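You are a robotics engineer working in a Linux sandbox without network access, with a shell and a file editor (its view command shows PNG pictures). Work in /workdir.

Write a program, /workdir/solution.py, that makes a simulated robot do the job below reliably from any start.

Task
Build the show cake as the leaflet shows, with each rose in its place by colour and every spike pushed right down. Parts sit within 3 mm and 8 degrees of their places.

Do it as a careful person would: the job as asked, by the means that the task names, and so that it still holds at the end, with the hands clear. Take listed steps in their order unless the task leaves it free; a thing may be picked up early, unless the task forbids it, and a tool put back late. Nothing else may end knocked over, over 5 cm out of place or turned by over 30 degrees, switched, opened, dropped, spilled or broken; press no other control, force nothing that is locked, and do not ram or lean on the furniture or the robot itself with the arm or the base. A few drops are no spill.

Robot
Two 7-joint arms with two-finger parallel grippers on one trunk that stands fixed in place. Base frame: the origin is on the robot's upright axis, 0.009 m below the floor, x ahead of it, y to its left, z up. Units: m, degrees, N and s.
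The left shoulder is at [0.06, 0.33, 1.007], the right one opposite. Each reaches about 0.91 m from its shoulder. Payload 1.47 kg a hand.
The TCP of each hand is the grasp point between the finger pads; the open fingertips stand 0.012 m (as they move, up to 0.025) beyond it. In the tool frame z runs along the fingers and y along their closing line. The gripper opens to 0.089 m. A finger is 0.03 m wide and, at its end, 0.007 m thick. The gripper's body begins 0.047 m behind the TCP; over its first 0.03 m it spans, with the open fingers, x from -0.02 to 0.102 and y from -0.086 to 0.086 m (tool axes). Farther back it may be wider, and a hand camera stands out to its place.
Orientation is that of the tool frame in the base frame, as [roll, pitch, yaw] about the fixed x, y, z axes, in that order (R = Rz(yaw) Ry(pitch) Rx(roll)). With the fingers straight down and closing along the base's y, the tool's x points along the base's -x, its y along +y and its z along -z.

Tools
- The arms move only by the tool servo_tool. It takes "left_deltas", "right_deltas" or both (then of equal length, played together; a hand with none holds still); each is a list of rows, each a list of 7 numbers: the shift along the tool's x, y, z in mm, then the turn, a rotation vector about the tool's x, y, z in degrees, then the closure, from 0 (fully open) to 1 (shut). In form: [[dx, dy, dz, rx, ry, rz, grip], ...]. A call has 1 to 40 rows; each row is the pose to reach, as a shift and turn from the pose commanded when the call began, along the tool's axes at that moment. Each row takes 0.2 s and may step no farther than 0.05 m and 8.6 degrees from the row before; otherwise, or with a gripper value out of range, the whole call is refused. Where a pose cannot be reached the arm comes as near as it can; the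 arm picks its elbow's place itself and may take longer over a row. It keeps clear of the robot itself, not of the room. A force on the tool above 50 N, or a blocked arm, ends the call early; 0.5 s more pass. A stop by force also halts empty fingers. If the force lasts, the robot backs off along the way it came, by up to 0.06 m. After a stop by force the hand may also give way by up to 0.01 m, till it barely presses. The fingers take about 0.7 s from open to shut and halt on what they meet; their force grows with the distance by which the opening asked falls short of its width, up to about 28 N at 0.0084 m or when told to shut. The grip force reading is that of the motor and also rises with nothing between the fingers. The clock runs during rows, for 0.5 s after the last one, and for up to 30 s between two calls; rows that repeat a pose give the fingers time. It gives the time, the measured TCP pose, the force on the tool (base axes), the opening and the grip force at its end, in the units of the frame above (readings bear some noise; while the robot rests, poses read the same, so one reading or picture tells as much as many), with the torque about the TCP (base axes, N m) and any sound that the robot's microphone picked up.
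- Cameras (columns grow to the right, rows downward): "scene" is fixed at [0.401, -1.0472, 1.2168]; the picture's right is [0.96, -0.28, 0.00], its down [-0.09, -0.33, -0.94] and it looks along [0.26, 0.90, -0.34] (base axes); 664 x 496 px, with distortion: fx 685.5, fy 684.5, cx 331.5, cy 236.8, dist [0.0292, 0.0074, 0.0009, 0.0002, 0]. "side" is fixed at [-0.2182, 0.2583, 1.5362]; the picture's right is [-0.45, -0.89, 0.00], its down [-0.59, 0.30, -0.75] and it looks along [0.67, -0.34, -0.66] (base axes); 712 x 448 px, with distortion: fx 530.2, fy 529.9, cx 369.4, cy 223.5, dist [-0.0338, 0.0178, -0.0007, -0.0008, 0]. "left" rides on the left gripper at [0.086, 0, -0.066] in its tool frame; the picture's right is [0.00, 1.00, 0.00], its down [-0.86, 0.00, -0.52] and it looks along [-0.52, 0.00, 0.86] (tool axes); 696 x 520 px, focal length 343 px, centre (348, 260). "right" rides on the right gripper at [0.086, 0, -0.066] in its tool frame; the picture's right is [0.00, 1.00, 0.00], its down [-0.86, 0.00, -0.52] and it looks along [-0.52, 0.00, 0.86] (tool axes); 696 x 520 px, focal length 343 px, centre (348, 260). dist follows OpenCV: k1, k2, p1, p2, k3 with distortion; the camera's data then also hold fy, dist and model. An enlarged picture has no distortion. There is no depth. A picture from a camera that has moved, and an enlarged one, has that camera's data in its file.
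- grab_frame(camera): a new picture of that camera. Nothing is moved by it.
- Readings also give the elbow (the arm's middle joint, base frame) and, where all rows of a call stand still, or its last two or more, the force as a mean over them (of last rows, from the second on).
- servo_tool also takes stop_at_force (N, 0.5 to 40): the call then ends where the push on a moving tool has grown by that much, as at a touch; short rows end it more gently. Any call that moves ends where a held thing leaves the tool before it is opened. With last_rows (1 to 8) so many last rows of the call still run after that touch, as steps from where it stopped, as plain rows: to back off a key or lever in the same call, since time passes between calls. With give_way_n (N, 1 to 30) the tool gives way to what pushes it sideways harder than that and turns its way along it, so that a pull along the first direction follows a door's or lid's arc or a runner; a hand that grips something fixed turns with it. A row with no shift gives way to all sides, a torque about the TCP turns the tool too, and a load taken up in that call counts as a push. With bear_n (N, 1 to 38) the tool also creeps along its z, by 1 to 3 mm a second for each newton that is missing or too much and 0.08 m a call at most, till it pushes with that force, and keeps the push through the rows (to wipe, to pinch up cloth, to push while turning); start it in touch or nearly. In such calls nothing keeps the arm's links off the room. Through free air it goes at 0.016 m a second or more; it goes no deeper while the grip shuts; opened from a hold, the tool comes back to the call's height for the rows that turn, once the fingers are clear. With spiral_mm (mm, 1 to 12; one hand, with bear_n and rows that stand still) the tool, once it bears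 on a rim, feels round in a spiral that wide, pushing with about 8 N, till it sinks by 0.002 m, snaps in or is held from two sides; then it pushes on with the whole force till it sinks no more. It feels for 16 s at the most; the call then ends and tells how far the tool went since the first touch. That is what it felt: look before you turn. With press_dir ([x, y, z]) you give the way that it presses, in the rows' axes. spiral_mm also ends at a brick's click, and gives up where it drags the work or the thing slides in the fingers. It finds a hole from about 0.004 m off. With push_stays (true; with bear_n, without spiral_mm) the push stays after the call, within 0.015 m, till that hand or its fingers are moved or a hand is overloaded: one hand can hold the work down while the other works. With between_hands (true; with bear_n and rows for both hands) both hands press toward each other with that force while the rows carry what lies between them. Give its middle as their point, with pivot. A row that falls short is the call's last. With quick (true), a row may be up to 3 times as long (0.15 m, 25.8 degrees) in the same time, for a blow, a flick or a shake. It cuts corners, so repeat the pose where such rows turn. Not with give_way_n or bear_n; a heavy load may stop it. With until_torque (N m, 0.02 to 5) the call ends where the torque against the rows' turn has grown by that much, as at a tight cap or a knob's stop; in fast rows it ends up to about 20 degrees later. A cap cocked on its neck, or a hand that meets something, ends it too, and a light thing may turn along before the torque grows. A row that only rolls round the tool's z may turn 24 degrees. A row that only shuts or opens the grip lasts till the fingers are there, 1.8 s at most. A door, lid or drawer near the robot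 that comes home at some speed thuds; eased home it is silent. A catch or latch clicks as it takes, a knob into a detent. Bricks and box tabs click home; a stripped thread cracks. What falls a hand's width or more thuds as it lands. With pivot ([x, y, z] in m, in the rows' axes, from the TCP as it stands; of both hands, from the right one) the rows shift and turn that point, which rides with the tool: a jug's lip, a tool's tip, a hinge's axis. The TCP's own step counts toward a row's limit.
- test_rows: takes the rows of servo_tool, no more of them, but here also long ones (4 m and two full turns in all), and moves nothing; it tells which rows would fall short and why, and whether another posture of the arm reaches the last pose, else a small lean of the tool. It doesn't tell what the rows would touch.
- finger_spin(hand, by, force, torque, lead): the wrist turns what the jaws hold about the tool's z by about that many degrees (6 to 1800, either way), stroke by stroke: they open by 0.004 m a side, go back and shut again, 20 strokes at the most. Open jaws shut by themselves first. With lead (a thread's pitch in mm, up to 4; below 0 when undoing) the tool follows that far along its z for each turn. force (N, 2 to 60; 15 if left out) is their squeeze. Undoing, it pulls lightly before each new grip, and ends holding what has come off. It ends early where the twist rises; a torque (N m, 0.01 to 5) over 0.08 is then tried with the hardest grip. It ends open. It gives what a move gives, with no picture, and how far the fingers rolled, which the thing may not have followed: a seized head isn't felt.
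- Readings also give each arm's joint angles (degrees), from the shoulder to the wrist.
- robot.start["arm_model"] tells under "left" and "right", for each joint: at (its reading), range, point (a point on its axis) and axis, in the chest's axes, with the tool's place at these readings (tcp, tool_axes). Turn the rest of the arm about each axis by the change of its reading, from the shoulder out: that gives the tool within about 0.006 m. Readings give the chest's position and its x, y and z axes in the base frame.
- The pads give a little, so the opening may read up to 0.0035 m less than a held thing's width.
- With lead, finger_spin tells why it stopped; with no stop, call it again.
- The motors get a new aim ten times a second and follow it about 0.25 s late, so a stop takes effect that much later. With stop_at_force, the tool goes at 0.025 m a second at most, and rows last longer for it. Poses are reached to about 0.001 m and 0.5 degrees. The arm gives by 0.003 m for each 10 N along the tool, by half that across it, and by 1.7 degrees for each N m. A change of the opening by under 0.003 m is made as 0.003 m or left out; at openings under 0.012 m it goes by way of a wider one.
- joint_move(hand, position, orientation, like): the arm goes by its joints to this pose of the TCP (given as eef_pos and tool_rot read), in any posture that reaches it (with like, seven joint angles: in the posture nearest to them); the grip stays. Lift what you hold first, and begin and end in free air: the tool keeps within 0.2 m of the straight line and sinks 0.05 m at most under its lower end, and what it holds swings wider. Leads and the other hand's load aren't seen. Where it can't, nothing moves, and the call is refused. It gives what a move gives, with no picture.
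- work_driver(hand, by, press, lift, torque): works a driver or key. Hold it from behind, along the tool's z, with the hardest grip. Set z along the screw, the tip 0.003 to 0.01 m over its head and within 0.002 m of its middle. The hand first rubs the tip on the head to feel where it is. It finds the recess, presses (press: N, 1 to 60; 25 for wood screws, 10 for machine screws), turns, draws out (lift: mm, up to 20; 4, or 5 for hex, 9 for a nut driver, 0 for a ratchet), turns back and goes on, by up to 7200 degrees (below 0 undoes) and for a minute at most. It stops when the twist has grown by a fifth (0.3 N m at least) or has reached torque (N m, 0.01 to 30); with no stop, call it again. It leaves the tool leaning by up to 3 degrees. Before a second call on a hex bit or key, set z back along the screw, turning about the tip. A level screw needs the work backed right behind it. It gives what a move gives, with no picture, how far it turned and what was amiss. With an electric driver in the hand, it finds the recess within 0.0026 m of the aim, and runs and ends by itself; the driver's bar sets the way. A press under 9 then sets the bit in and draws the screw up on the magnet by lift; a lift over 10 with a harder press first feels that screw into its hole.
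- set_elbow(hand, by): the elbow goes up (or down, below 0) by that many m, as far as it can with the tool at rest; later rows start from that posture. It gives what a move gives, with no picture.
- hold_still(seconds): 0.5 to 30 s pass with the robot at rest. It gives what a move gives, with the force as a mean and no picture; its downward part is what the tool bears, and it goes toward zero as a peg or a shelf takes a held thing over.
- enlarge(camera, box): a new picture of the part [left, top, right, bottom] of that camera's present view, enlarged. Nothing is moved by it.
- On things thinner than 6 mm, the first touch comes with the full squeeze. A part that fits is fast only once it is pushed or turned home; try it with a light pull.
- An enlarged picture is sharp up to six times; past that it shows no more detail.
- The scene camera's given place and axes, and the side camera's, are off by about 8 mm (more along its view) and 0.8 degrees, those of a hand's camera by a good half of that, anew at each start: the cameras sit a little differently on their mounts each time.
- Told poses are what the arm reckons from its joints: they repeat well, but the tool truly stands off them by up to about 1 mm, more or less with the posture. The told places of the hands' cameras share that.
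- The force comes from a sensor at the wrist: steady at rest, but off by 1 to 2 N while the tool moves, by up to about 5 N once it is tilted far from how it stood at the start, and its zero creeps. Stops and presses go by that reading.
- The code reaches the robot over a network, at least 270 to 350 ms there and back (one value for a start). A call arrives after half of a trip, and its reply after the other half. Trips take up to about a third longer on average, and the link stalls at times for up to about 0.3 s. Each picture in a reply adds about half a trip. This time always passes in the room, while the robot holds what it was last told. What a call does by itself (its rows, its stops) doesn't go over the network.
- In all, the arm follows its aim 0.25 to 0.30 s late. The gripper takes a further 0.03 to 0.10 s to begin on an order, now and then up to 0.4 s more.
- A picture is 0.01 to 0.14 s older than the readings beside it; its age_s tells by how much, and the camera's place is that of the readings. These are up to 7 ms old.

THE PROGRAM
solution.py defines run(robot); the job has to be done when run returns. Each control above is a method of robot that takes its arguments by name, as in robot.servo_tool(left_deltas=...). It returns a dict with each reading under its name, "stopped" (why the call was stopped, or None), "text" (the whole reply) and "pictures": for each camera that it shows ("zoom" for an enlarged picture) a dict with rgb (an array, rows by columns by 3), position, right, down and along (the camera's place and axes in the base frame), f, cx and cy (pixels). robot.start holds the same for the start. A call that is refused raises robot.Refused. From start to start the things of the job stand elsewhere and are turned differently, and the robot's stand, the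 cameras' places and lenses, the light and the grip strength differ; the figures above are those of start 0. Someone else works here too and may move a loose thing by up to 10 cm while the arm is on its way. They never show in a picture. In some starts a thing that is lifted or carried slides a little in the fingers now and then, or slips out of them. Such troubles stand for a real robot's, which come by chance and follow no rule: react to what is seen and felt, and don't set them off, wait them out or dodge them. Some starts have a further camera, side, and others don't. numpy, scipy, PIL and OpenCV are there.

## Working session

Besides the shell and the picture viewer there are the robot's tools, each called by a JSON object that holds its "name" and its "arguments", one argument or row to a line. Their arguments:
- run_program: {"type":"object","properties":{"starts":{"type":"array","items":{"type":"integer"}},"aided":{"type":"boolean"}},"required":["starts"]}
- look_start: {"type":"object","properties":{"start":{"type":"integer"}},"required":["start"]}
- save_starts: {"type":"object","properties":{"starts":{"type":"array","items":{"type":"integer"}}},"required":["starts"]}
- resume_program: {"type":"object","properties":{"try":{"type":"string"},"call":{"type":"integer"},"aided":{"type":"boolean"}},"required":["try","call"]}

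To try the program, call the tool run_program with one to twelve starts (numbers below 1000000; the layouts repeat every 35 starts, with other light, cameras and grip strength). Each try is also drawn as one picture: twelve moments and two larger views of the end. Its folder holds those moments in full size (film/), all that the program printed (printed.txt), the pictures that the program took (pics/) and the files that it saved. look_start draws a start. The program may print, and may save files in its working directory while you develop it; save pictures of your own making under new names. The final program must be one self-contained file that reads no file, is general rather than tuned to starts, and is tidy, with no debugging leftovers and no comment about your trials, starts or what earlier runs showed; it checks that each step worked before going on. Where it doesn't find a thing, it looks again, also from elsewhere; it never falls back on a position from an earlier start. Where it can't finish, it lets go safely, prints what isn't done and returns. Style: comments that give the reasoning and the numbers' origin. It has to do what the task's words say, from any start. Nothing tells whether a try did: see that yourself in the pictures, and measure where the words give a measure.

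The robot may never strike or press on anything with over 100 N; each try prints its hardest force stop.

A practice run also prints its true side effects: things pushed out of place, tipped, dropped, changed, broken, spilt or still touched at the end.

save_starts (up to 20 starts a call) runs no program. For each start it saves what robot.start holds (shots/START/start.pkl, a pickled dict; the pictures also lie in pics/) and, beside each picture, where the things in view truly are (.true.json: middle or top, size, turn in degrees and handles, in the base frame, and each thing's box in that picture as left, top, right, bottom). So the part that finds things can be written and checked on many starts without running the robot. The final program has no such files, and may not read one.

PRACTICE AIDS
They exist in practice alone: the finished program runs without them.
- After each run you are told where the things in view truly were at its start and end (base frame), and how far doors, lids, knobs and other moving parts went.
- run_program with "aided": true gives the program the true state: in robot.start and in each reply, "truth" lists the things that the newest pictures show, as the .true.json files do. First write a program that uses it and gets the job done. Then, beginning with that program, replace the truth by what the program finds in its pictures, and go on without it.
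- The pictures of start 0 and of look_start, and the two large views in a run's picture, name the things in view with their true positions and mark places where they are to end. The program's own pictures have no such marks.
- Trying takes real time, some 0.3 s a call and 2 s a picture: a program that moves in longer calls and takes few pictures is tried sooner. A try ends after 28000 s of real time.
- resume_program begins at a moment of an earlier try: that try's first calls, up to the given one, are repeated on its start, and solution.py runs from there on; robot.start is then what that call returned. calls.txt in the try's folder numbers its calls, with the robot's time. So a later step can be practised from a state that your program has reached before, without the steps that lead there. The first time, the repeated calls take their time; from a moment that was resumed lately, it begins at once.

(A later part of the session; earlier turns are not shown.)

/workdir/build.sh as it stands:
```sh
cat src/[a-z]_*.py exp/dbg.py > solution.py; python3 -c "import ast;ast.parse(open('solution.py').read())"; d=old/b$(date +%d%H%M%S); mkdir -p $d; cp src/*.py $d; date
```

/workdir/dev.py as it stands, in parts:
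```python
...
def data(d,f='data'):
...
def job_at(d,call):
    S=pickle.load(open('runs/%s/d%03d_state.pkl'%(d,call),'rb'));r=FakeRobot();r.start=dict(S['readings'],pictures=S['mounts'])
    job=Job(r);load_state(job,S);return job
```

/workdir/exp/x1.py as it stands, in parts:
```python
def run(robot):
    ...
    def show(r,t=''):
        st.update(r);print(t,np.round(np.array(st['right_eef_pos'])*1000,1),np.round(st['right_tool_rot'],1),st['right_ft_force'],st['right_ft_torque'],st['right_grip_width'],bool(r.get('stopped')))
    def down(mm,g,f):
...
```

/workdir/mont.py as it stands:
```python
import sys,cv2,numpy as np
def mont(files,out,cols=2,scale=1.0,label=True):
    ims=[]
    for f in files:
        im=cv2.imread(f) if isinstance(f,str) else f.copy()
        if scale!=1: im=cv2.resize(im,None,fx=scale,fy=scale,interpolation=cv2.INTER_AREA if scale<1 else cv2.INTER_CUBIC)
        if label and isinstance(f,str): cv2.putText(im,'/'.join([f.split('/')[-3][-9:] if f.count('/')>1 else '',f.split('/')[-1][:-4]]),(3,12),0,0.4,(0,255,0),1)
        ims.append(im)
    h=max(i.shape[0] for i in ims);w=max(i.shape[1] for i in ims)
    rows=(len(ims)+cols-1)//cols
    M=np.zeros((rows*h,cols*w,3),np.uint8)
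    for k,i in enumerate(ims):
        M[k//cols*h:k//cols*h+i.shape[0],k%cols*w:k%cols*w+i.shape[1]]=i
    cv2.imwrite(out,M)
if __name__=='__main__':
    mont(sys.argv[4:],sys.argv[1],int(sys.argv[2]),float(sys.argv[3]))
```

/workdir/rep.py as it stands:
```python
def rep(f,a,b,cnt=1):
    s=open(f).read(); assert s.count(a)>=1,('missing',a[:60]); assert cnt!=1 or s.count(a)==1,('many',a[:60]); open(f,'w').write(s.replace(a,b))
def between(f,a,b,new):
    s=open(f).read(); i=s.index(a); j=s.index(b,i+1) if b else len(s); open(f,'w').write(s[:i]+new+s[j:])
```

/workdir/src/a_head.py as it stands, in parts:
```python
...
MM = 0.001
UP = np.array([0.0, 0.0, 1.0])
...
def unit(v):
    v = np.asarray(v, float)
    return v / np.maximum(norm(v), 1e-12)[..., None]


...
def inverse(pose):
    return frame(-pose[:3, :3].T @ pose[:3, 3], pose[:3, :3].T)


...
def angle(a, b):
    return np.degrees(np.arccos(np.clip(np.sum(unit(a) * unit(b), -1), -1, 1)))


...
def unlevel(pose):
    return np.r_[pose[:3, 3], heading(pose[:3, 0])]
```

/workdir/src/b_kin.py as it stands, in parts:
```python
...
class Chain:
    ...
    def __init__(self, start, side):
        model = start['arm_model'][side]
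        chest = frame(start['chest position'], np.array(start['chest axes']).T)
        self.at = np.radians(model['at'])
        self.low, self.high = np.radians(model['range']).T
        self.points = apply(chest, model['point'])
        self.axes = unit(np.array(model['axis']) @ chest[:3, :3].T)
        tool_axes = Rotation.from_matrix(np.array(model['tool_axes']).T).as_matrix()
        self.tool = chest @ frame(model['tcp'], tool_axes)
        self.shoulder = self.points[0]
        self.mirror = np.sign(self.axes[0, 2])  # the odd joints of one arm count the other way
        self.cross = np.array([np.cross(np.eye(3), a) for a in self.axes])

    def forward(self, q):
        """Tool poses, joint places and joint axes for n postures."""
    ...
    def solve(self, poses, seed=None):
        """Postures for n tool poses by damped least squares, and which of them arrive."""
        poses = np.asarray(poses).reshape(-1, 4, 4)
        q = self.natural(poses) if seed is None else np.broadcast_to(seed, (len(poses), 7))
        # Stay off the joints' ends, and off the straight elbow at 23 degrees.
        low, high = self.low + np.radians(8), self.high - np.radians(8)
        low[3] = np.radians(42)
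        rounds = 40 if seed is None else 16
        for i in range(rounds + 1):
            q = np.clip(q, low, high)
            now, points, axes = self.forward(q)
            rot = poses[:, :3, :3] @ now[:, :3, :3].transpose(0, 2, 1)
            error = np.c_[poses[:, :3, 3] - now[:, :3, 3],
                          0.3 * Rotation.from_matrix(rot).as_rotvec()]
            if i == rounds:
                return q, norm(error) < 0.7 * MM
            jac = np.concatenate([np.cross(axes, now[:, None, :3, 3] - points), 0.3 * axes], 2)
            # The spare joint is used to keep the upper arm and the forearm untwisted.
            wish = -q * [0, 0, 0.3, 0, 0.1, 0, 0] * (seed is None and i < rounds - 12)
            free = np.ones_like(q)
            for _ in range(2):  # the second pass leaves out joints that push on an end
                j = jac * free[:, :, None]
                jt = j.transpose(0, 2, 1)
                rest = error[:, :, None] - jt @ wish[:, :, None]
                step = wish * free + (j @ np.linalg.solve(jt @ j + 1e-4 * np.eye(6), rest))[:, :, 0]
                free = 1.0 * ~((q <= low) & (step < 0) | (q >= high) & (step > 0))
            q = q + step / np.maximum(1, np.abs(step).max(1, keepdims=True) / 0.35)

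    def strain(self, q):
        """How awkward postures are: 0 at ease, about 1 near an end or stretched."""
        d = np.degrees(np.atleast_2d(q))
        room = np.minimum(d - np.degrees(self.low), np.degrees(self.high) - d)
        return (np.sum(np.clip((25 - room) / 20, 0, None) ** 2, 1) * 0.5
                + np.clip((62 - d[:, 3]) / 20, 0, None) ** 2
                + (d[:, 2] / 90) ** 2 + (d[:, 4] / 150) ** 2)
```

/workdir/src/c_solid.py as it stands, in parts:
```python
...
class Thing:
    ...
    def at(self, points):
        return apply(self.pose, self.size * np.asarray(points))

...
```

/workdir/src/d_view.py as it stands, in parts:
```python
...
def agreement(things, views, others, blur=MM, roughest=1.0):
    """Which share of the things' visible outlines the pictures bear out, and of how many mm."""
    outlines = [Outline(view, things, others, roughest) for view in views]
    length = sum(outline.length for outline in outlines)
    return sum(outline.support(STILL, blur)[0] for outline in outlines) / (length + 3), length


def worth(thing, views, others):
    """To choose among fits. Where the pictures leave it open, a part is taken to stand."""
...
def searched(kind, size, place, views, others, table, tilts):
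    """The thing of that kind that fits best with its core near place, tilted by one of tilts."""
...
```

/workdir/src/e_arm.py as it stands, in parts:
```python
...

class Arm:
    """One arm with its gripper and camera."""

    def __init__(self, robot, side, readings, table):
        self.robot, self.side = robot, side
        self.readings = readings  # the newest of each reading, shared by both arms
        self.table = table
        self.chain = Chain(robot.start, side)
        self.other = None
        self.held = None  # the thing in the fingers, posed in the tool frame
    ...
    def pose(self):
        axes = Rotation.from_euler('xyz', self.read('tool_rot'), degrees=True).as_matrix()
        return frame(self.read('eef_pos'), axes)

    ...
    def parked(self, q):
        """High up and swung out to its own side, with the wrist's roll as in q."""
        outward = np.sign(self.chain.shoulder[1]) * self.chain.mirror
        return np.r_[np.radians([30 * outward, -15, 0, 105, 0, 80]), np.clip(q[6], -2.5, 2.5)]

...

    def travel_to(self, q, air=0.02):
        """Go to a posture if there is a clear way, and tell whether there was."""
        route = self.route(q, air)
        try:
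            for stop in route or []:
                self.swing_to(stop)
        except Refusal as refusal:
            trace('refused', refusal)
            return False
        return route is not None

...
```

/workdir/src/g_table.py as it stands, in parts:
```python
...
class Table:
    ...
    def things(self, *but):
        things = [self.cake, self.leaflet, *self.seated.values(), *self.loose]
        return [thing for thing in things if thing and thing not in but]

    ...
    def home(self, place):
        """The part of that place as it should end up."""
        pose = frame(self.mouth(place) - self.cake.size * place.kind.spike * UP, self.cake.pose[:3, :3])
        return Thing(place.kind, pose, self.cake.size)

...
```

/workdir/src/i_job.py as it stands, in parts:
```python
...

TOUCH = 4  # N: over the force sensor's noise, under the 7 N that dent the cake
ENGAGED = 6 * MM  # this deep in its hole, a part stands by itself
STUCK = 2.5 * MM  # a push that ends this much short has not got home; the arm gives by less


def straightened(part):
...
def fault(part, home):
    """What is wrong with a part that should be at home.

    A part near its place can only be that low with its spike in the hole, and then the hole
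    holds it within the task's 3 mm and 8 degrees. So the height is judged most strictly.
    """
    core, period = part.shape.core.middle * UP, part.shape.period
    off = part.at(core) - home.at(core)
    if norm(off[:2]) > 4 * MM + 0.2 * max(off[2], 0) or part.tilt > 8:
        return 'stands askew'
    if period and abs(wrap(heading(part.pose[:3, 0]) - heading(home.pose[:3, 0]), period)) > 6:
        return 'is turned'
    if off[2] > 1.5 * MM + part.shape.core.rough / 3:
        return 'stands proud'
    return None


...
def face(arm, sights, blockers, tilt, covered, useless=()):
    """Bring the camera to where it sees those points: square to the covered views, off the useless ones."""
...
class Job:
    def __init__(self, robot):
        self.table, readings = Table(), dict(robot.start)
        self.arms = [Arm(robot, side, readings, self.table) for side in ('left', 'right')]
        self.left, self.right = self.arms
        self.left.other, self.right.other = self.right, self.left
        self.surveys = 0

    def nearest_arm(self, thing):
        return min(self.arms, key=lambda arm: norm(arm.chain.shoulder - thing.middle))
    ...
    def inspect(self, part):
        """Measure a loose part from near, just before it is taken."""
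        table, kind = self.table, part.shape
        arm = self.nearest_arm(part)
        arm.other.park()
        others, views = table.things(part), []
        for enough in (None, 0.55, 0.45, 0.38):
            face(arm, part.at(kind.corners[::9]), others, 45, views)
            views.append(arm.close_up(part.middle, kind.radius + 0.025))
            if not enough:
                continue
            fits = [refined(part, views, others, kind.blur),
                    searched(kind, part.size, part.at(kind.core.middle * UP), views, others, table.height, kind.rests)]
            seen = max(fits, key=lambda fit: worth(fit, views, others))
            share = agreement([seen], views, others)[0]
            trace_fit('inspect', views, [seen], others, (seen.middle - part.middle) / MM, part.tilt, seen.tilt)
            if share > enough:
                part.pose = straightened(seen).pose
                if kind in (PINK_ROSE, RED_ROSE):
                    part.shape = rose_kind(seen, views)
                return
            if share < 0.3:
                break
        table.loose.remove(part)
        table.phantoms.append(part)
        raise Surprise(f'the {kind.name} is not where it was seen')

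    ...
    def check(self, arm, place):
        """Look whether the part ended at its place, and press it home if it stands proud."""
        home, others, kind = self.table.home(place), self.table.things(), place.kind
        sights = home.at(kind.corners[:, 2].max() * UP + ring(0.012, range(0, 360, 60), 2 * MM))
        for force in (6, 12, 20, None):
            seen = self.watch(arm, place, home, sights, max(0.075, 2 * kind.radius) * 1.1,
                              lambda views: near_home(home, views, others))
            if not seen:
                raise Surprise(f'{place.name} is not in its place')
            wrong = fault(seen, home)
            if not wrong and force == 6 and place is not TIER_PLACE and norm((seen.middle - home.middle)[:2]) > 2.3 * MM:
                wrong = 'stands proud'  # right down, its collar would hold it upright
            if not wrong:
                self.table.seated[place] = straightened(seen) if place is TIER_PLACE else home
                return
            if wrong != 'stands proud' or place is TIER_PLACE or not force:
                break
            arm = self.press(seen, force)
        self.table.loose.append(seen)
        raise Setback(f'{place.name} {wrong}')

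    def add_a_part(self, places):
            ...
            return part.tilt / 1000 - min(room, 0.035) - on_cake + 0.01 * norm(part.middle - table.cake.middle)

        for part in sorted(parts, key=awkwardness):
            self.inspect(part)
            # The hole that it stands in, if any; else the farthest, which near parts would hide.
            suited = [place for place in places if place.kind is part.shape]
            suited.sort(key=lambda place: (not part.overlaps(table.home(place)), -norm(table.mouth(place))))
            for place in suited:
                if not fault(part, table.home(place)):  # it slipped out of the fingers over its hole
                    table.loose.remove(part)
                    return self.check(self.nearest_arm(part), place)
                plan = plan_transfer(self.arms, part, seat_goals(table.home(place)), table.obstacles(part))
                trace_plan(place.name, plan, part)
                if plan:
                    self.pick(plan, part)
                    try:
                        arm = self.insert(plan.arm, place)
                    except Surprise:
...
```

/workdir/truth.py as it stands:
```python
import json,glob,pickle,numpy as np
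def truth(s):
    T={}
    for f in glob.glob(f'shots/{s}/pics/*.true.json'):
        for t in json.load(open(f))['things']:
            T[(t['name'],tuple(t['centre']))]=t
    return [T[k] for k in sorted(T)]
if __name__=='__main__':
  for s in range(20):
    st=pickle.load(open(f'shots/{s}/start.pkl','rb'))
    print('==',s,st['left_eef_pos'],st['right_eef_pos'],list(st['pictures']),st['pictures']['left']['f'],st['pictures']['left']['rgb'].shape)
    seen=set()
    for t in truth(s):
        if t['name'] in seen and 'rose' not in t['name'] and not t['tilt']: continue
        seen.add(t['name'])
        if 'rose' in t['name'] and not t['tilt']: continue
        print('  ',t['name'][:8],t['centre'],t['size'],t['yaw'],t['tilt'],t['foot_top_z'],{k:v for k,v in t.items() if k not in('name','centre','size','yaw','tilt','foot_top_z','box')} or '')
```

View /workdir/v/a.jpg

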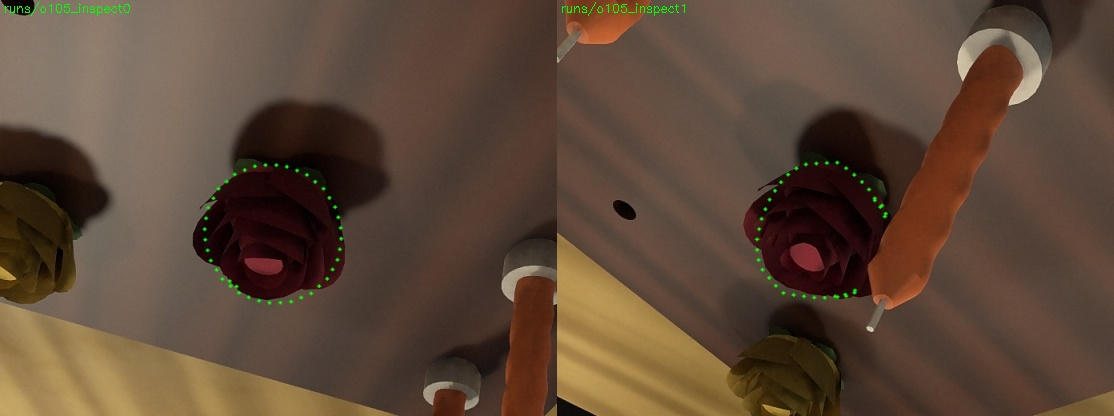

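```bash
cd /workdir && cat > t4.py <<'E'
from dev import *
D=data('runs/015_start13','d105_inspect')
t=D['things'][0];V=D['views'];O=D['others']
print(t.pose[:3,3],t.at(t.shape.core.middle*UP),t.foot)
for o in O:
    if isinstance(o.shape,Kind): print(o.shape.name,o.middle,unlevel(o.pose)[3],o(t.pose[None,:3,3])/MM,o.tilt)
for v in V: print(unit(v.eye-t.middle))
for tilts in (0,),(61.5,),(90,),(138,),(180,):
    s=searched(t.shape,t.size,t.at(t.shape.core.middle*UP),V,O,.7226,tilts);print(tilts,s.tilt,s.at(s.shape.core.middle*UP),agreement([s],V,O),worth(s,V,O),s.foot)
E
timeout 500 python3 t4.py; grep "block\|rack" runs/015_start13/log.txt | head -20
```

```text
[ 0.448 -0.417  0.757] [ 0.466 -0.393  0.77 ] 0.7554065281117016
large tier [ 0.498 -0.061  0.769] -98.22557322934249 [201.949] 0.0
pink rose [0.457 0.039 0.815] -98.22557322934249 [437.622] 0.0
small tier [0.408 0.245 0.776] 14.256078821149753 [569.185] 0.4239698701964773
candle [ 0.491 -0.466  0.783] -0.0025545410302544587 [57.156] 0.9320249580472159
candle [ 0.519 -0.42   0.783] -3.967439743102776e-05 [63.448] 0.09689330396945071
candle [ 0.546 -0.376  0.783] -0.027524064465763727 [100.052] 2.675347781140401
candle [ 0.574 -0.331  0.784] -0.0073040519412353256 [112.248] 1.294854343741012
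block [ 0.483 -0.368  0.74 ] -121.59298953124775 [0.355] 0.0
rack [0.607 0.268 0.74 ] 96.92545574038992 [565.409] 0.0
pillar [0.62  0.163 0.781] 0.0006171412746794407 [554.758] 0.48879709571687235
pillar [0.614 0.216 0.78 ] 0.004658527109254948 [603.657] 1.4361709851797555
pillar [0.607 0.268 0.78 ] 0.004122231392895277 [653.228] 1.9329854571772882
pillar [0.601 0.321 0.78 ] 0.003674441068308468 [703.355] 1.5540475250384036
red rose [ 0.53  -0.259  0.759] 0.19051412852885996 [155.315] 6.678855230168695
pink rose [ 0.572 -0.426  0.746] -0.19702271781726605 [102.151] 7.159372011355495
heart [0.594 0.374 0.776] 97.68991962375867 [760.121] 5.065679322955344
yellow rose [ 0.398 -0.39   0.761] 0.006860826143631064 [42.179] 6.445395298548311
[0.4   0.682 0.612]
[ 0.761 -0.154  0.63 ]
(0,) 2.1751013997591575 [ 0.467 -0.393  0.77 ] (np.float64(0.5463145093909026), np.float64(230.2898680273144)) 63.63243190166311 0.7375028671173187
(61.5,) 66.90609836991199 [ 0.466 -0.393  0.77 ] (np.float64(0.6657816017316235), np.float64(194.27088445581876)) 71.06071528606854 0.7554630096189787
(90,) 92.06925482096096 [ 0.467 -0.393  0.77 ] (np.float64(0.5146001081039103), np.float64(258.34693780109296)) 55.44128078042875 0.7549980116024048
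(138,) 126.56725264748756 [ 0.467 -0.393  0.77 ] (np.float64(0.3967590993645216), np.float64(279.57572589665614)) 27.051495441942805 0.755698599028836
(180,) 170.57895053939453 [ 0.467 -0.393  0.77 ] (np.float64(0.35476970736457536), np.float64(327.10345589683453)) 17.915360557410914 0.758675302772324
   spot block [0.582 -0.429 0.740] 0 0.13 616
   spot block [0.483 -0.368 0.740] 0 0.60 636
   spot block [0.482 -0.366 0.740] 0 0.59 640
   spot block [0.664 0.295 0.740] 0 0.43 716
   spot block [0.482 -0.366 0.740] 0 0.59 636
   spot block [0.653 0.219 0.740] 0 0.38 780
   spot rack [0.607 0.268 0.740] 0 0.78 748
   spot rack [0.607 0.268 0.740] 0 0.78 748
   spot rack [0.607 0.268 0.740] 0 0.78 748
   spot rack [0.607 0.268 0.740] 0 0.78 748
   spot block [0.483 -0.368 0.740] 0 0.68 712
found block [0.483 -0.368 0.740] 0 0.93
   spot rack [0.607 0.268 0.740] 0 0.80 764
found rack [0.607 0.268 0.740] 0 1.05
   spot block [0.483 -0.368 0.740] 0 0.70 696
found block [0.483 -0.368 0.740] 0 0.95
   spot rack [0.607 0.268 0.740] 0 0.76 764
found rack [0.607 0.268 0.740] 0 1.01
   spot block [0.483 -0.368 0.740] 0 0.82 632
found block [0.483 -0.368 0.740] 0 1.07
```

```bash
cd /workdir && cat > e1.py <<'E'
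from rep import *
f='src/b_kin.py'
rep(f,"""        self.low, self.high = np.radians(model['range']).T
""","""        self.ends = np.array(model['range']).T
        # Stay off the joints' ends, and off the straight elbow at 23 degrees.
        self.low, self.high = np.radians(self.ends + [[8], [-8]])
        self.low[3] = np.radians(42)
""")
rep(f,"""        # Stay off the joints' ends, and off the straight elbow at 23 degrees.
        low, high = self.low + np.radians(8), self.high - np.radians(8)
        low[3] = np.radians(42)
        rounds""","""        rounds""")
rep(f,"np.clip(q, low, high)","np.clip(q, self.low, self.high)")
rep(f,"((q <= low) & (step < 0) | (q >= high) & (step > 0))","((q <= self.low) & (step < 0) | (q >= self.high) & (step > 0))")
rep(f,"np.minimum(d - np.degrees(self.low), np.degrees(self.high) - d)","np.minimum(d - self.ends[0], self.ends[1] - d)")
f='src/e_arm.py'
rep(f,'''    def travel_to(self, q, air=0.02):
        """Go to a posture if there is a clear way, and tell whether there was."""
        route = self.route(q, air)
''','''    def edge_away(self):
        """From a tight spot, take a short step to where there is more room. Tell whether it did."""
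        here = self.joints
        ends = np.clip(here + np.random.default_rng(0).normal(0, 0.025, (300, 7)), self.chain.low, self.chain.high)
        gap = self.gaps(here)[0]
        if gap > 0.015:
            return False
        gaps = np.array([self.gaps(q) for q in np.linspace(here, ends, 8)[1:]])
        gains = np.where(gaps.min(0) > gap - MM / 2, gaps[-1] - gap, 0)
        before, after = self.chain.forward([here, ends[np.argmax(gains)]])[0]
        goal = after @ inverse(before) @ self.pose
        return gains.max() > 2 * MM and not self.slide_to(goal, 4 * MM, stop_at_force=TOUCH)['stopped']

    def travel_to(self, q, air=0.02):
        """Go to a posture if there is a clear way, and tell whether there was."""
        route = self.route(q, air)
        if route is None and self.edge_away():
            route = self.route(q, air)
''')
rep(f,"""class Arm:
""","""TOUCH = 4  # N: over the force sensor's noise, under the 7 N that dent the cake


class Arm:
""")
f='src/i_job.py'
rep(f,"TOUCH = 4  # N: over the force sensor's noise, under the 7 N that dent the cake\n","")
rep(f,"""        others, views = table.things(part), []
        for enough in (None, 0.55, 0.45, 0.38):
            face(arm, part.at(kind.corners[::9]), others, 45, views)
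""","""        seen, others, views = part, table.things(part), []
        for enough in (None, 0.55, 0.45, 0.38):
            face(arm, seen.at(kind.corners[::9]), [seen, *others], 45, views)
""")
rep(f,"""            if share > enough:
""","""            # In two pictures a bloom can hide its spike, so a new tilt takes a third.
            if share > enough and (len(views) > 2 or angle(seen.pose[:3, 2], part.pose[:3, 2]) < 30):
""")
rep(f,"""                if not fault(part, table.home(place)):  # it slipped out of the fingers over its hole
""","""                wrong = fault(part, table.home(place))
                if not wrong or wrong == PROUD and place not in self.jammed:  # it is in its hole already
""")
rep(f,"""        return 'stands proud'""","        return PROUD")
rep(f,"wrong = 'stands proud'","wrong = PROUD")
rep(f,"wrong != 'stands proud'","wrong != PROUD")
rep(f,"""        self.table.loose.append(seen)
        raise""","""        self.table.loose.append(seen)
        self.jammed.add(place)
        raise""")
rep(f,"""        self.surveys = 0
""","""        self.surveys = 0
        self.jammed = set()  # the places where pressing did not help
""")
rep(f,"""the arm gives by less
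""","""the arm gives by less
PROUD = 'stands proud'
""")
E
python3 e1.py; cat > t4.py <<'E'
from dev import *
job=job_at('015_start9',587)
R,L=job.right,job.left
def slide_to(goal,step,**k):
    q,ok=R.chain.solve(goal,R.joints);print('slide',(goal-R.pose)[:3,3]/MM,angle(goal[:3,2],R.pose[:3,2]),ok,R.gaps(q))
    R.readings['right_joint angles']=np.degrees(q[0]);R.readings['right_eef_pos']=goal[:3,3];R.readings['right_tool_rot']=Rotation.from_matrix(goal[:3,:3]).as_euler('xyz',degrees=True)
    return {'stopped':None}
R.slide_to=slide_to
for i in range(3):
    t=time.time();print(R.route(R.parked(R.joints),.02) is not None, time.time()-t)
    t=time.time();print(R.edge_away(),time.time()-t)
E
timeout 500 python3 t4.py
```

```text
False 0.3803238868713379
slide [ 2.316  9.029 57.495] 6.983861594143015 [ True] [0.029]
True 0.5083620548248291
True 0.017431259155273438
False 0.0027937889099121094
True 0.016452312469482422
False 0.0023581981658935547
```

```bash
cd /workdir && sh build.sh; df -h /workdir | tail -1; du -sh runs
```

```text
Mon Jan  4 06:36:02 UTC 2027
/dev/vda        252G  5.6G   76G   7% /
4.1G	runs
```

{"name": "run_program", "arguments": {
  "starts": [9,35,36,37,40,43,49,51,53,79]
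}}

```text
start 9: the program ran to its end; ended at 1407 s after 648 calls; force stops 0; side effects: none; picture: runs/016_start9/film.png
truly, at the start (base frame, m): large cake tier middle [0.579, 0.021, 0.778], turned -85.0 degrees; cake pillar middle [0.661, 0.403, 0.79], turned -98.0 degrees; cake pillar middle [0.653, 0.351, 0.79], turned -98.0 degrees; cake pillar middle [0.646, 0.3, 0.79], turned -98.0 degrees; cake pillar middle [0.638, 0.248, 0.79], turned -98.0 degrees; pink rose middle [0.443, -0.299, 0.744], turned 66.0 degrees; red rose middle [0.391, -0.133, 0.754], turned -8.0 degrees; yellow rose middle [0.504, -0.517, 0.744], turned -170.0 degrees; red rose middle [0.557, -0.328, 0.768], turned 119.0 degrees; pink rose middle [0.559, -0.265, 0.768], turned -171.0 degrees; small cake tier middle [0.446, 0.322, 0.781], turned -134.0 degrees; cake candle middle [0.618, -0.22, 0.792], turned -91.0 degrees; cake candle middle [0.617, -0.272, 0.792], turned -91.0 degrees; cake candle middle [0.616, -0.324, 0.792], turned -91.0 degrees; cake candle middle [0.615, -0.376, 0.792], turned -91.0 degrees; heart topper middle [0.668, 0.455, 0.785], turned -98.0 degrees
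truly, at the end (base frame, m): large cake tier middle [0.579, 0.021, 0.778], turned -85.0 degrees; cake pillar middle [0.526, 0.066, 0.847], turned -103.0 degrees; cake pillar middle [0.534, -0.032, 0.847], turned -104.0 degrees; cake pillar middle [0.624, 0.074, 0.847], turned -104.0 degrees; cake pillar middle [0.631, -0.023, 0.847], turned -94.0 degrees; pink rose middle [0.518, 0.108, 0.824], turned -156.0 degrees; red rose middle [0.482, 0.067, 0.824], turned -119.0 degrees; yellow rose middle [0.472, 0.012, 0.824], turned -57.0 degrees; red rose middle [0.491, -0.04, 0.824], turned 143.0 degrees; pink rose middle [0.534, -0.075, 0.824], turned -146.0 degrees; small cake tier middle [0.578, 0.021, 0.935], turned -176.0 degrees; cake candle middle [0.615, 0.024, 0.98], turned 82.0 degrees; cake candle middle [0.575, 0.058, 0.98], turned -7.0 degrees; cake candle middle [0.582, -0.016, 0.98], turned -176.0 degrees; cake candle middle [0.541, 0.018, 0.981], turned -17.0 degrees; heart topper middle [0.579, 0.021, 1.0], turned -85.0 degrees
The cake is built.

start 35: the program ran to its end; ended at 1437 s after 670 calls; force stops 0; side effects: none; picture: runs/016_start35/film.png
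truly, at the start (base frame, m): large cake tier middle [0.553, 0.007, 0.783], turned -75.0 degrees; cake pillar middle [0.596, 0.357, 0.794], turned -48.0 degrees; cake pillar middle [0.63, 0.319, 0.794], turned -48.0 degrees; cake pillar middle [0.664, 0.281, 0.794], turned -48.0 degrees; cake pillar middle [0.697, 0.244, 0.794], turned -48.0 degrees; pink rose middle [0.588, -0.33, 0.773], turned -73.0 degrees; red rose middle [0.476, -0.255, 0.759], turned 54.0 degrees; yellow rose middle [0.561, -0.404, 0.759], turned 25.0 degrees; red rose middle [0.697, -0.424, 0.759], turned -135.0 degrees; pink rose middle [0.633, -0.284, 0.773], turned -153.0 degrees; small cake tier middle [0.414, 0.264, 0.785], turned -137.0 degrees; cake candle middle [0.674, -0.224, 0.796], turned -73.0 degrees; cake candle middle [0.689, -0.273, 0.796], turned -73.0 degrees; cake candle middle [0.704, -0.321, 0.796], turned -73.0 degrees; cake candle middle [0.718, -0.369, 0.796], turned -73.0 degrees; heart topper middle [0.563, 0.395, 0.789], turned -48.0 degrees
truly, at the end (base frame, m): large cake tier middle [0.553, 0.007, 0.783], turned -75.0 degrees; cake pillar middle [0.496, 0.04, 0.849], turned -114.0 degrees; cake pillar middle [0.587, 0.064, 0.849], turned -99.0 degrees; cake pillar middle [0.611, -0.027, 0.849], turned -104.0 degrees; cake pillar middle [0.52, -0.051, 0.849], turned -84.0 degrees; pink rose middle [0.526, -0.093, 0.827], turned -31.0 degrees; red rose middle [0.481, -0.066, 0.827], turned 90.0 degrees; yellow rose middle [0.454, -0.02, 0.827], turned 112.0 degrees; red rose middle [0.454, 0.034, 0.827], turned -101.0 degrees; pink rose middle [0.481, 0.08, 0.827], turned -151.0 degrees; small cake tier middle [0.553, 0.006, 0.934], turned -165.0 degrees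; cake candle middle [0.588, 0.016, 0.978], turned 34.0 degrees; cake candle middle [0.563, -0.029, 0.978], turned -148.0 degrees; cake candle middle [0.544, 0.039, 0.978], turned 60.0 degrees; cake candle middle [0.518, -0.003, 0.979], turned 51.0 degrees; heart topper middle [0.553, 0.005, 0.997], turned -75.0 degrees
Setback: the small tier has left the left hand.
The cake is built.

start 36: the program ran to its end; ended at 1236 s after 577 calls; force stops 0; side effects: none; picture: runs/016_start36/film.png
truly, at the start (base frame, m): large cake tier middle [0.567, 0.112, 0.777], turned -87.0 degrees; cake pillar middle [0.539, 0.476, 0.788], turned -57.0 degrees; cake pillar middle [0.564, 0.437, 0.788], turned -57.0 degrees; cake pillar middle [0.59, 0.397, 0.788], turned -57.0 degrees; cake pillar middle [0.615, 0.358, 0.788], turned -57.0 degrees; pink rose middle [0.591, -0.165, 0.768], turned -82.0 degrees; red rose middle [0.457, -0.136, 0.756], turned -164.0 degrees; yellow rose middle [0.536, -0.317, 0.756], turned 77.0 degrees; red rose middle [0.647, -0.185, 0.768], turned 128.0 degrees; pink rose middle [0.639, -0.13, 0.768], turned -162.0 degrees; small cake tier middle [0.401, 0.42, 0.78], turned 96.0 degrees; cake candle middle [0.685, -0.081, 0.79], turned -82.0 degrees; cake candle middle [0.692, -0.128, 0.79], turned -82.0 degrees; cake candle middle [0.698, -0.174, 0.79], turned -82.0 degrees; cake candle middle [0.704, -0.22, 0.79], turned -82.0 degrees; heart topper middle [0.514, 0.515, 0.783], turned -57.0 degrees
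truly, at the end (base frame, m): large cake tier middle [0.567, 0.111, 0.777], turned -87.0 degrees; cake pillar middle [0.526, 0.065, 0.839], turned -114.0 degrees; cake pillar middle [0.608, 0.157, 0.839], turned -64.0 degrees; cake pillar middle [0.522, 0.152, 0.839], turned -104.0 degrees; cake pillar middle [0.613, 0.07, 0.839], turned -65.0 degrees; pink rose middle [0.515, 0.191, 0.818], turned -97.0 degrees; red rose middle [0.482, 0.154, 0.818], turned -121.0 degrees; yellow rose middle [0.472, 0.105, 0.818], turned 163.0 degrees; red rose middle [0.488, 0.059, 0.818], turned 171.0 degrees; pink rose middle [0.524, 0.026, 0.818], turned -161.0 degrees; small cake tier middle [0.567, 0.111, 0.917], turned 3.0 degrees; cake candle middle [0.569, 0.078, 0.958], turned -160.0 degrees; cake candle middle [0.601, 0.113, 0.958], turned -178.0 degrees; cake candle middle [0.565, 0.144, 0.958], turned -129.0 degrees; cake candle middle [0.534, 0.109, 0.958], turned -59.0 degrees; heart topper middle [0.567, 0.111, 0.976], turned -88.0 degrees
The cake is built.

start 37: the program ran to its end; ended at 1339 s after 641 calls; force stops 0; side effects: none; picture: runs/016_start37/film.png
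truly, at the start (base frame, m): large cake tier middle [0.582, -0.184, 0.777], turned -88.0 degrees; cake pillar middle [0.665, 0.189, 0.788], turned -70.0 degrees; cake pillar middle [0.682, 0.143, 0.788], turned -70.0 degrees; cake pillar middle [0.698, 0.098, 0.788], turned -70.0 degrees; cake pillar middle [0.714, 0.053, 0.788], turned -70.0 degrees; pink rose middle [0.387, -0.495, 0.767], turned -75.0 degrees; red rose middle [0.317, -0.43, 0.745], turned 161.0 degrees; yellow rose middle [0.402, -0.551, 0.767], turned 65.0 degrees; red rose middle [0.645, -0.473, 0.745], turned 38.0 degrees; pink rose middle [0.432, -0.453, 0.767], turned -155.0 degrees; small cake tier middle [0.5, 0.159, 0.779], turned 81.0 degrees; cake candle middle [0.474, -0.397, 0.789], turned -75.0 degrees; cake candle middle [0.486, -0.444, 0.789], turned -75.0 degrees; cake candle middle [0.498, -0.491, 0.789], turned -75.0 degrees; cake candle middle [0.51, -0.537, 0.789], turned -75.0 degrees; heart topper middle [0.649, 0.234, 0.783], turned -70.0 degrees
truly, at the end (base frame, m): large cake tier middle [0.582, -0.184, 0.777], turned -88.0 degrees; cake pillar middle [0.535, -0.14, 0.84], turned -128.0 degrees; cake pillar middle [0.538, -0.23, 0.84], turned -98.0 degrees; cake pillar middle [0.626, -0.137, 0.84], turned -87.0 degrees; cake pillar middle [0.629, -0.227, 0.84], turned -88.0 degrees; pink rose middle [0.53, -0.1, 0.819], turned -76.0 degrees; red rose middle [0.495, -0.137, 0.819], turned -55.0 degrees; yellow rose middle [0.484, -0.187, 0.819], turned 156.0 degrees; red rose middle [0.498, -0.236, 0.819], turned 15.0 degrees; pink rose middle [0.535, -0.271, 0.819], turned -116.0 degrees; small cake tier middle [0.582, -0.184, 0.921], turned 92.0 degrees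; cake candle middle [0.617, -0.183, 0.963], turned -63.0 degrees; cake candle middle [0.584, -0.219, 0.963], turned -142.0 degrees; cake candle middle [0.581, -0.15, 0.963], turned -143.0 degrees; cake candle middle [0.548, -0.185, 0.964], turned -33.0 degrees; heart topper middle [0.582, -0.184, 0.982], turned 92.0 degrees
The cake is built.

start 40: the program ran to its end; ended at 1357 s after 626 calls; force stops 0; side effects: none; picture: runs/016_start40/film.png
truly, at the start (base frame, m): large cake tier middle [0.523, 0.005, 0.78], turned -94.0 degrees; cake pillar middle [0.715, 0.359, 0.792], turned -85.0 degrees; cake pillar middle [0.72, 0.307, 0.792], turned -85.0 degrees; cake pillar middle [0.725, 0.254, 0.792], turned -85.0 degrees; cake pillar middle [0.73, 0.202, 0.792], turned -85.0 degrees; pink rose middle [0.346, -0.287, 0.756], turned -116.0 degrees; red rose middle [0.392, -0.173, 0.756], turned -102.0 degrees; yellow rose middle [0.49, -0.451, 0.756], turned 155.0 degrees; red rose middle [0.573, -0.365, 0.77], turned 139.0 degrees; pink rose middle [0.552, -0.305, 0.77], turned -151.0 degrees; small cake tier middle [0.509, 0.315, 0.783], turned 116.0 degrees; cake candle middle [0.592, -0.241, 0.794], turned -71.0 degrees; cake candle middle [0.61, -0.29, 0.794], turned -71.0 degrees; cake candle middle [0.627, -0.34, 0.794], turned -71.0 degrees; cake candle middle [0.645, -0.39, 0.794], turned -71.0 degrees; heart topper middle [0.71, 0.412, 0.787], turned -85.0 degrees
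truly, at the end (base frame, m): large cake tier middle [0.523, 0.005, 0.78], turned -94.0 degrees; cake pillar middle [0.47, -0.041, 0.849], turned -171.0 degrees; cake pillar middle [0.568, -0.047, 0.849], turned -122.0 degrees; cake pillar middle [0.575, 0.051, 0.849], turned -101.0 degrees; cake pillar middle [0.477, 0.057, 0.849], turned -143.0 degrees; pink rose middle [0.475, 0.101, 0.827], turned -49.0 degrees; red rose middle [0.433, 0.064, 0.827], turned -116.0 degrees; yellow rose middle [0.415, 0.011, 0.827], turned -149.0 degrees; red rose middle [0.426, -0.043, 0.827], turned -145.0 degrees; pink rose middle [0.463, -0.085, 0.827], turned -91.0 degrees; small cake tier middle [0.522, 0.006, 0.938], turned 86.0 degrees; cake candle middle [0.525, 0.043, 0.984], turned -167.0 degrees; cake candle middle [0.56, 0.003, 0.984], turned -14.0 degrees; cake candle middle [0.519, -0.032, 0.984], turned -168.0 degrees; cake candle middle [0.484, 0.008, 0.984], turned -14.0 degrees; heart topper middle [0.522, 0.006, 1.004], turned -96.0 degrees
The cake is built.

start 43: the program ran to its end; ended at 2000 s after 926 calls; force stops 0; side effects: none; picture: runs/016_start43/film.png
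truly, at the start (base frame, m): large cake tier middle [0.581, -0.031, 0.779], turned -67.0 degrees; cake pillar middle [0.528, 0.336, 0.79], turned -93.0 degrees; cake pillar middle [0.525, 0.287, 0.79], turned -93.0 degrees; cake pillar middle [0.523, 0.238, 0.79], turned -93.0 degrees; cake pillar middle [0.52, 0.189, 0.79], turned -93.0 degrees; pink rose middle [0.56, -0.325, 0.769], turned -75.0 degrees; red rose middle [0.545, -0.268, 0.769], turned -5.0 degrees; yellow rose middle [0.628, -0.444, 0.757], turned 102.0 degrees; red rose middle [0.671, -0.443, 0.747], turned -79.0 degrees; pink rose middle [0.719, -0.265, 0.757], turned -2.0 degrees; small cake tier middle [0.371, 0.26, 0.782], turned -75.0 degrees; cake candle middle [0.647, -0.226, 0.792], turned -75.0 degrees; cake candle middle [0.66, -0.273, 0.792], turned -75.0 degrees; cake candle middle [0.672, -0.32, 0.792], turned -75.0 degrees; cake candle middle [0.685, -0.368, 0.792], turned -75.0 degrees; heart topper middle [0.531, 0.385, 0.785], turned -93.0 degrees
truly, at the end (base frame, m): large cake tier middle [0.581, -0.031, 0.779], turned -67.0 degrees; cake pillar middle [0.522, -0.007, 0.843], turned -159.0 degrees; cake pillar middle [0.557, -0.091, 0.843], turned -70.0 degrees; cake pillar middle [0.606, 0.028, 0.843], turned -70.0 degrees; cake pillar middle [0.641, -0.056, 0.843], turned -110.0 degrees; pink rose middle [0.569, -0.131, 0.822], turned -64.0 degrees; red rose middle [0.521, -0.111, 0.822], turned 30.0 degrees; yellow rose middle [0.489, -0.07, 0.822], turned 169.0 degrees; red rose middle [0.482, -0.019, 0.822], turned -22.0 degrees; pink rose middle [0.502, 0.029, 0.822], turned 63.0 degrees; small cake tier middle [0.581, -0.032, 0.925], turned -67.0 degrees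; cake candle middle [0.567, 0.0, 0.968], turned -152.0 degrees; cake candle middle [0.613, -0.018, 0.969], turned 128.0 degrees; cake candle middle [0.595, -0.064, 0.968], turned -142.0 degrees; cake candle middle [0.549, -0.046, 0.968], turned -62.0 degrees; heart topper middle [0.581, -0.032, 0.987], turned -67.0 degrees
Setback: the part for rose 1 (pink rose) is nowhere to be seen.
Setback: the part for rose 1 (pink rose) is nowhere to be seen.
Setback: the part for rose 1 (pink rose) is nowhere to be seen.
Setback: the part for rose 1 (pink rose) is nowhere to be seen.
Setback: the part for rose 1 (pink rose) is nowhere to be seen.
Setback: the part for rose 1 (pink rose) is nowhere to be seen.
Setback: the part for rose 1 (pink rose) is nowhere to be seen.
Setback: the part for rose 1 (pink rose) is nowhere to be seen.
Setback: the fingers met something over the yellow rose.
The cake is built.

start 49: the program ran to its end; ended at 1249 s after 610 calls; force stops 0; side effects: none; picture: runs/016_start49/film.png
truly, at the start (base frame, m): large cake tier middle [0.521, -0.016, 0.768], turned -82.0 degrees; cake pillar middle [0.665, 0.394, 0.78], turned -83.0 degrees; cake pillar middle [0.671, 0.342, 0.78], turned -83.0 degrees; cake pillar middle [0.677, 0.29, 0.78], turned -83.0 degrees; cake pillar middle [0.684, 0.238, 0.78], turned -83.0 degrees; pink rose middle [0.41, -0.361, 0.733], turned 106.0 degrees; red rose middle [0.39, -0.227, 0.733], turned 60.0 degrees; yellow rose middle [0.451, -0.415, 0.733], turned -175.0 degrees; red rose middle [0.659, -0.339, 0.757], turned 127.0 degrees; pink rose middle [0.651, -0.276, 0.757], turned -163.0 degrees; small cake tier middle [0.413, 0.272, 0.77], turned 127.0 degrees; cake candle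 middle [0.704, -0.222, 0.781], turned -83.0 degrees; cake candle middle [0.71, -0.274, 0.781], turned -83.0 degrees; cake candle middle [0.717, -0.326, 0.781], turned -83.0 degrees; cake candle middle [0.723, -0.378, 0.781], turned -83.0 degrees; heart topper middle [0.659, 0.446, 0.774], turned -83.0 degrees
truly, at the end (base frame, m): large cake tier middle [0.521, -0.016, 0.768], turned -82.0 degrees; cake pillar middle [0.467, 0.026, 0.836], turned -166.0 degrees; cake pillar middle [0.48, -0.071, 0.836], turned -106.0 degrees; cake pillar middle [0.564, 0.039, 0.836], turned -86.0 degrees; cake pillar middle [0.577, -0.058, 0.836], turned -135.0 degrees; pink rose middle [0.455, 0.069, 0.814], turned -127.0 degrees; red rose middle [0.422, 0.024, 0.814], turned 117.0 degrees; yellow rose middle [0.415, -0.03, 0.814], turned -87.0 degrees; red rose middle [0.437, -0.082, 0.814], turned 125.0 degrees; pink rose middle [0.481, -0.115, 0.814], turned -167.0 degrees; small cake tier middle [0.523, -0.015, 0.924], turned 98.0 degrees; cake candle middle [0.56, -0.01, 0.97], turned 4.0 degrees; cake candle middle [0.517, 0.022, 0.97], turned 154.0 degrees; cake candle middle [0.528, -0.052, 0.971], turned -15.0 degrees; cake candle middle [0.486, -0.021, 0.97], turned -39.0 degrees; heart topper middle [0.523, -0.015, 0.99], turned -82.0 degrees
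Setback: the small tier has been moved.
The cake is built.

start 51: the program ran to its end; ended at 1217 s after 572 calls; force stops 0; side effects: none; picture: runs/016_start51/film.png
truly, at the start (base frame, m): large cake tier middle [0.566, -0.013, 0.768], turned -101.0 degrees; cake pillar middle [0.663, 0.301, 0.779], turned -83.0 degrees; cake pillar middle [0.669, 0.254, 0.779], turned -83.0 degrees; cake pillar middle [0.674, 0.208, 0.779], turned -83.0 degrees; cake pillar middle [0.68, 0.161, 0.779], turned -83.0 degrees; pink rose middle [0.353, -0.275, 0.746], turned -143.0 degrees; red rose middle [0.337, -0.203, 0.746], turned -30.0 degrees; yellow rose middle [0.351, -0.371, 0.746], turned 119.0 degrees; red rose middle [0.508, -0.399, 0.759], turned 124.0 degrees; pink rose middle [0.514, -0.215, 0.746], turned 127.0 degrees; small cake tier middle [0.486, 0.328, 0.77], turned -48.0 degrees; cake candle middle [0.553, -0.297, 0.78], turned -86.0 degrees; cake candle middle [0.556, -0.344, 0.78], turned -86.0 degrees; cake candle middle [0.56, -0.391, 0.78], turned -86.0 degrees; cake candle middle [0.563, -0.437, 0.78], turned -86.0 degrees; heart topper middle [0.658, 0.347, 0.774], turned -83.0 degrees
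truly, at the end (base frame, m): large cake tier middle [0.567, -0.014, 0.768], turned -101.0 degrees; cake pillar middle [0.516, -0.048, 0.829], turned -154.0 degrees; cake pillar middle [0.533, 0.038, 0.829], turned -96.0 degrees; cake pillar middle [0.602, -0.065, 0.829], turned -105.0 degrees; cake pillar middle [0.619, 0.021, 0.829], turned -84.0 degrees; pink rose middle [0.536, 0.077, 0.809], turned -71.0 degrees; red rose middle [0.495, 0.05, 0.809], turned 24.0 degrees; yellow rose middle [0.473, 0.006, 0.809], turned -143.0 degrees; red rose middle [0.476, -0.044, 0.809], turned 134.0 degrees; pink rose middle [0.504, -0.085, 0.809], turned 145.0 degrees; small cake tier middle [0.568, -0.013, 0.908], turned -101.0 degrees; cake candle middle [0.601, -0.019, 0.949], turned -88.0 degrees; cake candle middle [0.575, 0.02, 0.95], turned -170.0 degrees; cake candle middle [0.561, -0.046, 0.949], turned -177.0 degrees; cake candle middle [0.535, -0.006, 0.949], turned -38.0 degrees; heart topper middle [0.568, -0.013, 0.967], turned -101.0 degrees
The cake is built.

start 53: the program ran to its end; ended at 1293 s after 556 calls; force stops 0; side effects: none; picture: runs/016_start53/film.png
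truly, at the start (base frame, m): large cake tier middle [0.53, -0.047, 0.765], turned -161.0 degrees; cake pillar middle [0.675, 0.345, 0.776], turned -49.0 degrees; cake pillar middle [0.706, 0.31, 0.776], turned -49.0 degrees; cake pillar middle [0.737, 0.274, 0.776], turned -49.0 degrees; cake pillar middle [0.768, 0.239, 0.776], turned -49.0 degrees; pink rose middle [0.489, -0.333, 0.744], turned 148.0 degrees; red rose middle [0.503, -0.266, 0.744], turned 156.0 degrees; yellow rose middle [0.54, -0.427, 0.744], turned 94.0 degrees; red rose middle [0.749, -0.336, 0.756], turned 158.0 degrees; pink rose middle [0.714, -0.291, 0.756], turned -132.0 degrees; small cake tier middle [0.499, 0.27, 0.768], turned 109.0 degrees; cake candle middle [0.729, -0.225, 0.778], turned -52.0 degrees; cake candle middle [0.758, -0.262, 0.778], turned -52.0 degrees; cake candle middle [0.788, -0.299, 0.778], turned -52.0 degrees; cake candle middle [0.817, -0.336, 0.778], turned -52.0 degrees; heart topper middle [0.644, 0.381, 0.771], turned -49.0 degrees
truly, at the end (base frame, m): large cake tier middle [0.53, -0.046, 0.765], turned -161.0 degrees; cake pillar middle [0.474, -0.019, 0.827], turned -48.0 degrees; cake pillar middle [0.503, -0.102, 0.827], turned -98.0 degrees; cake pillar middle [0.557, 0.01, 0.827], turned -49.0 degrees; cake pillar middle [0.586, -0.074, 0.827], turned -83.0 degrees; pink rose middle [0.593, 0.027, 0.807], turned 125.0 degrees; red rose middle [0.548, 0.048, 0.807], turned -155.0 degrees; yellow rose middle [0.498, 0.045, 0.807], turned 86.0 degrees; red rose middle [0.457, 0.016, 0.807], turned -132.0 degrees; pink rose middle [0.436, -0.029, 0.807], turned -146.0 degrees; small cake tier middle [0.531, -0.046, 0.906], turned 109.0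 degrees; cake candle middle [0.52, -0.015, 0.949], turned -42.0 degrees; cake candle middle [0.562, -0.036, 0.948], turned 109.0 degrees; cake candle middle [0.541, -0.078, 0.947], turned 10.0 degrees; cake candle middle [0.499, -0.057, 0.947], turned -23.0 degrees; heart topper middle [0.531, -0.046, 0.966], turned -160.0 degrees
The cake is built.

start 79: the program ran to its end; ended at 1395 s after 640 calls; force stops 0; side effects: none; picture: runs/016_start79/film.png
truly, at the start (base frame, m): large cake tier middle [0.579, 0.021, 0.778], turned -85.0 degrees; cake pillar middle [0.661, 0.403, 0.79], turned -98.0 degrees; cake pillar middle [0.653, 0.351, 0.79], turned -98.0 degrees; cake pillar middle [0.646, 0.3, 0.79], turned -98.0 degrees; cake pillar middle [0.638, 0.248, 0.79], turned -98.0 degrees; pink rose middle [0.443, -0.299, 0.744], turned 66.0 degrees; red rose middle [0.391, -0.133, 0.754], turned -8.0 degrees; yellow rose middle [0.504, -0.517, 0.744], turned -170.0 degrees; red rose middle [0.557, -0.328, 0.768], turned 119.0 degrees; pink rose middle [0.559, -0.265, 0.768], turned -171.0 degrees; small cake tier middle [0.446, 0.322, 0.781], turned -134.0 degrees; cake candle middle [0.618, -0.22, 0.792], turned -91.0 degrees; cake candle middle [0.617, -0.272, 0.792], turned -91.0 degrees; cake candle middle [0.616, -0.324, 0.792], turned -91.0 degrees; cake candle middle [0.615, -0.376, 0.792], turned -91.0 degrees; heart topper middle [0.668, 0.455, 0.785], turned -98.0 degrees
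truly, at the end (base frame, m): large cake tier middle [0.548, -0.04, 0.778], turned -88.0 degrees; cake pillar middle [0.498, 0.007, 0.847], turned -163.0 degrees; cake pillar middle [0.501, -0.09, 0.847], turned 173.0 degrees; cake pillar middle [0.596, 0.01, 0.847], turned -105.0 degrees; cake pillar middle [0.599, -0.087, 0.847], turned 123.0 degrees; pink rose middle [0.492, 0.051, 0.824], turned 139.0 degrees; red rose middle [0.454, 0.011, 0.824], turned 135.0 degrees; yellow rose middle [0.441, -0.043, 0.824], turned -57.0 degrees; red rose middle [0.457, -0.096, 0.824], turned -178.0 degrees; pink rose middle [0.497, -0.134, 0.824], turned 143.0 degrees; small cake tier middle [0.549, -0.04, 0.935], turned -178.0 degrees; cake candle middle [0.586, -0.039, 0.98], turned -100.0 degrees; cake candle middle [0.551, -0.077, 0.981], turned -180.0 degrees; cake candle middle [0.548, -0.003, 0.981], turned 173.0 degrees; cake candle middle [0.513, -0.042, 0.981], turned -58.0 degrees; heart topper middle [0.549, -0.04, 1.0], turned -89.0 degrees
The cake is built.
```

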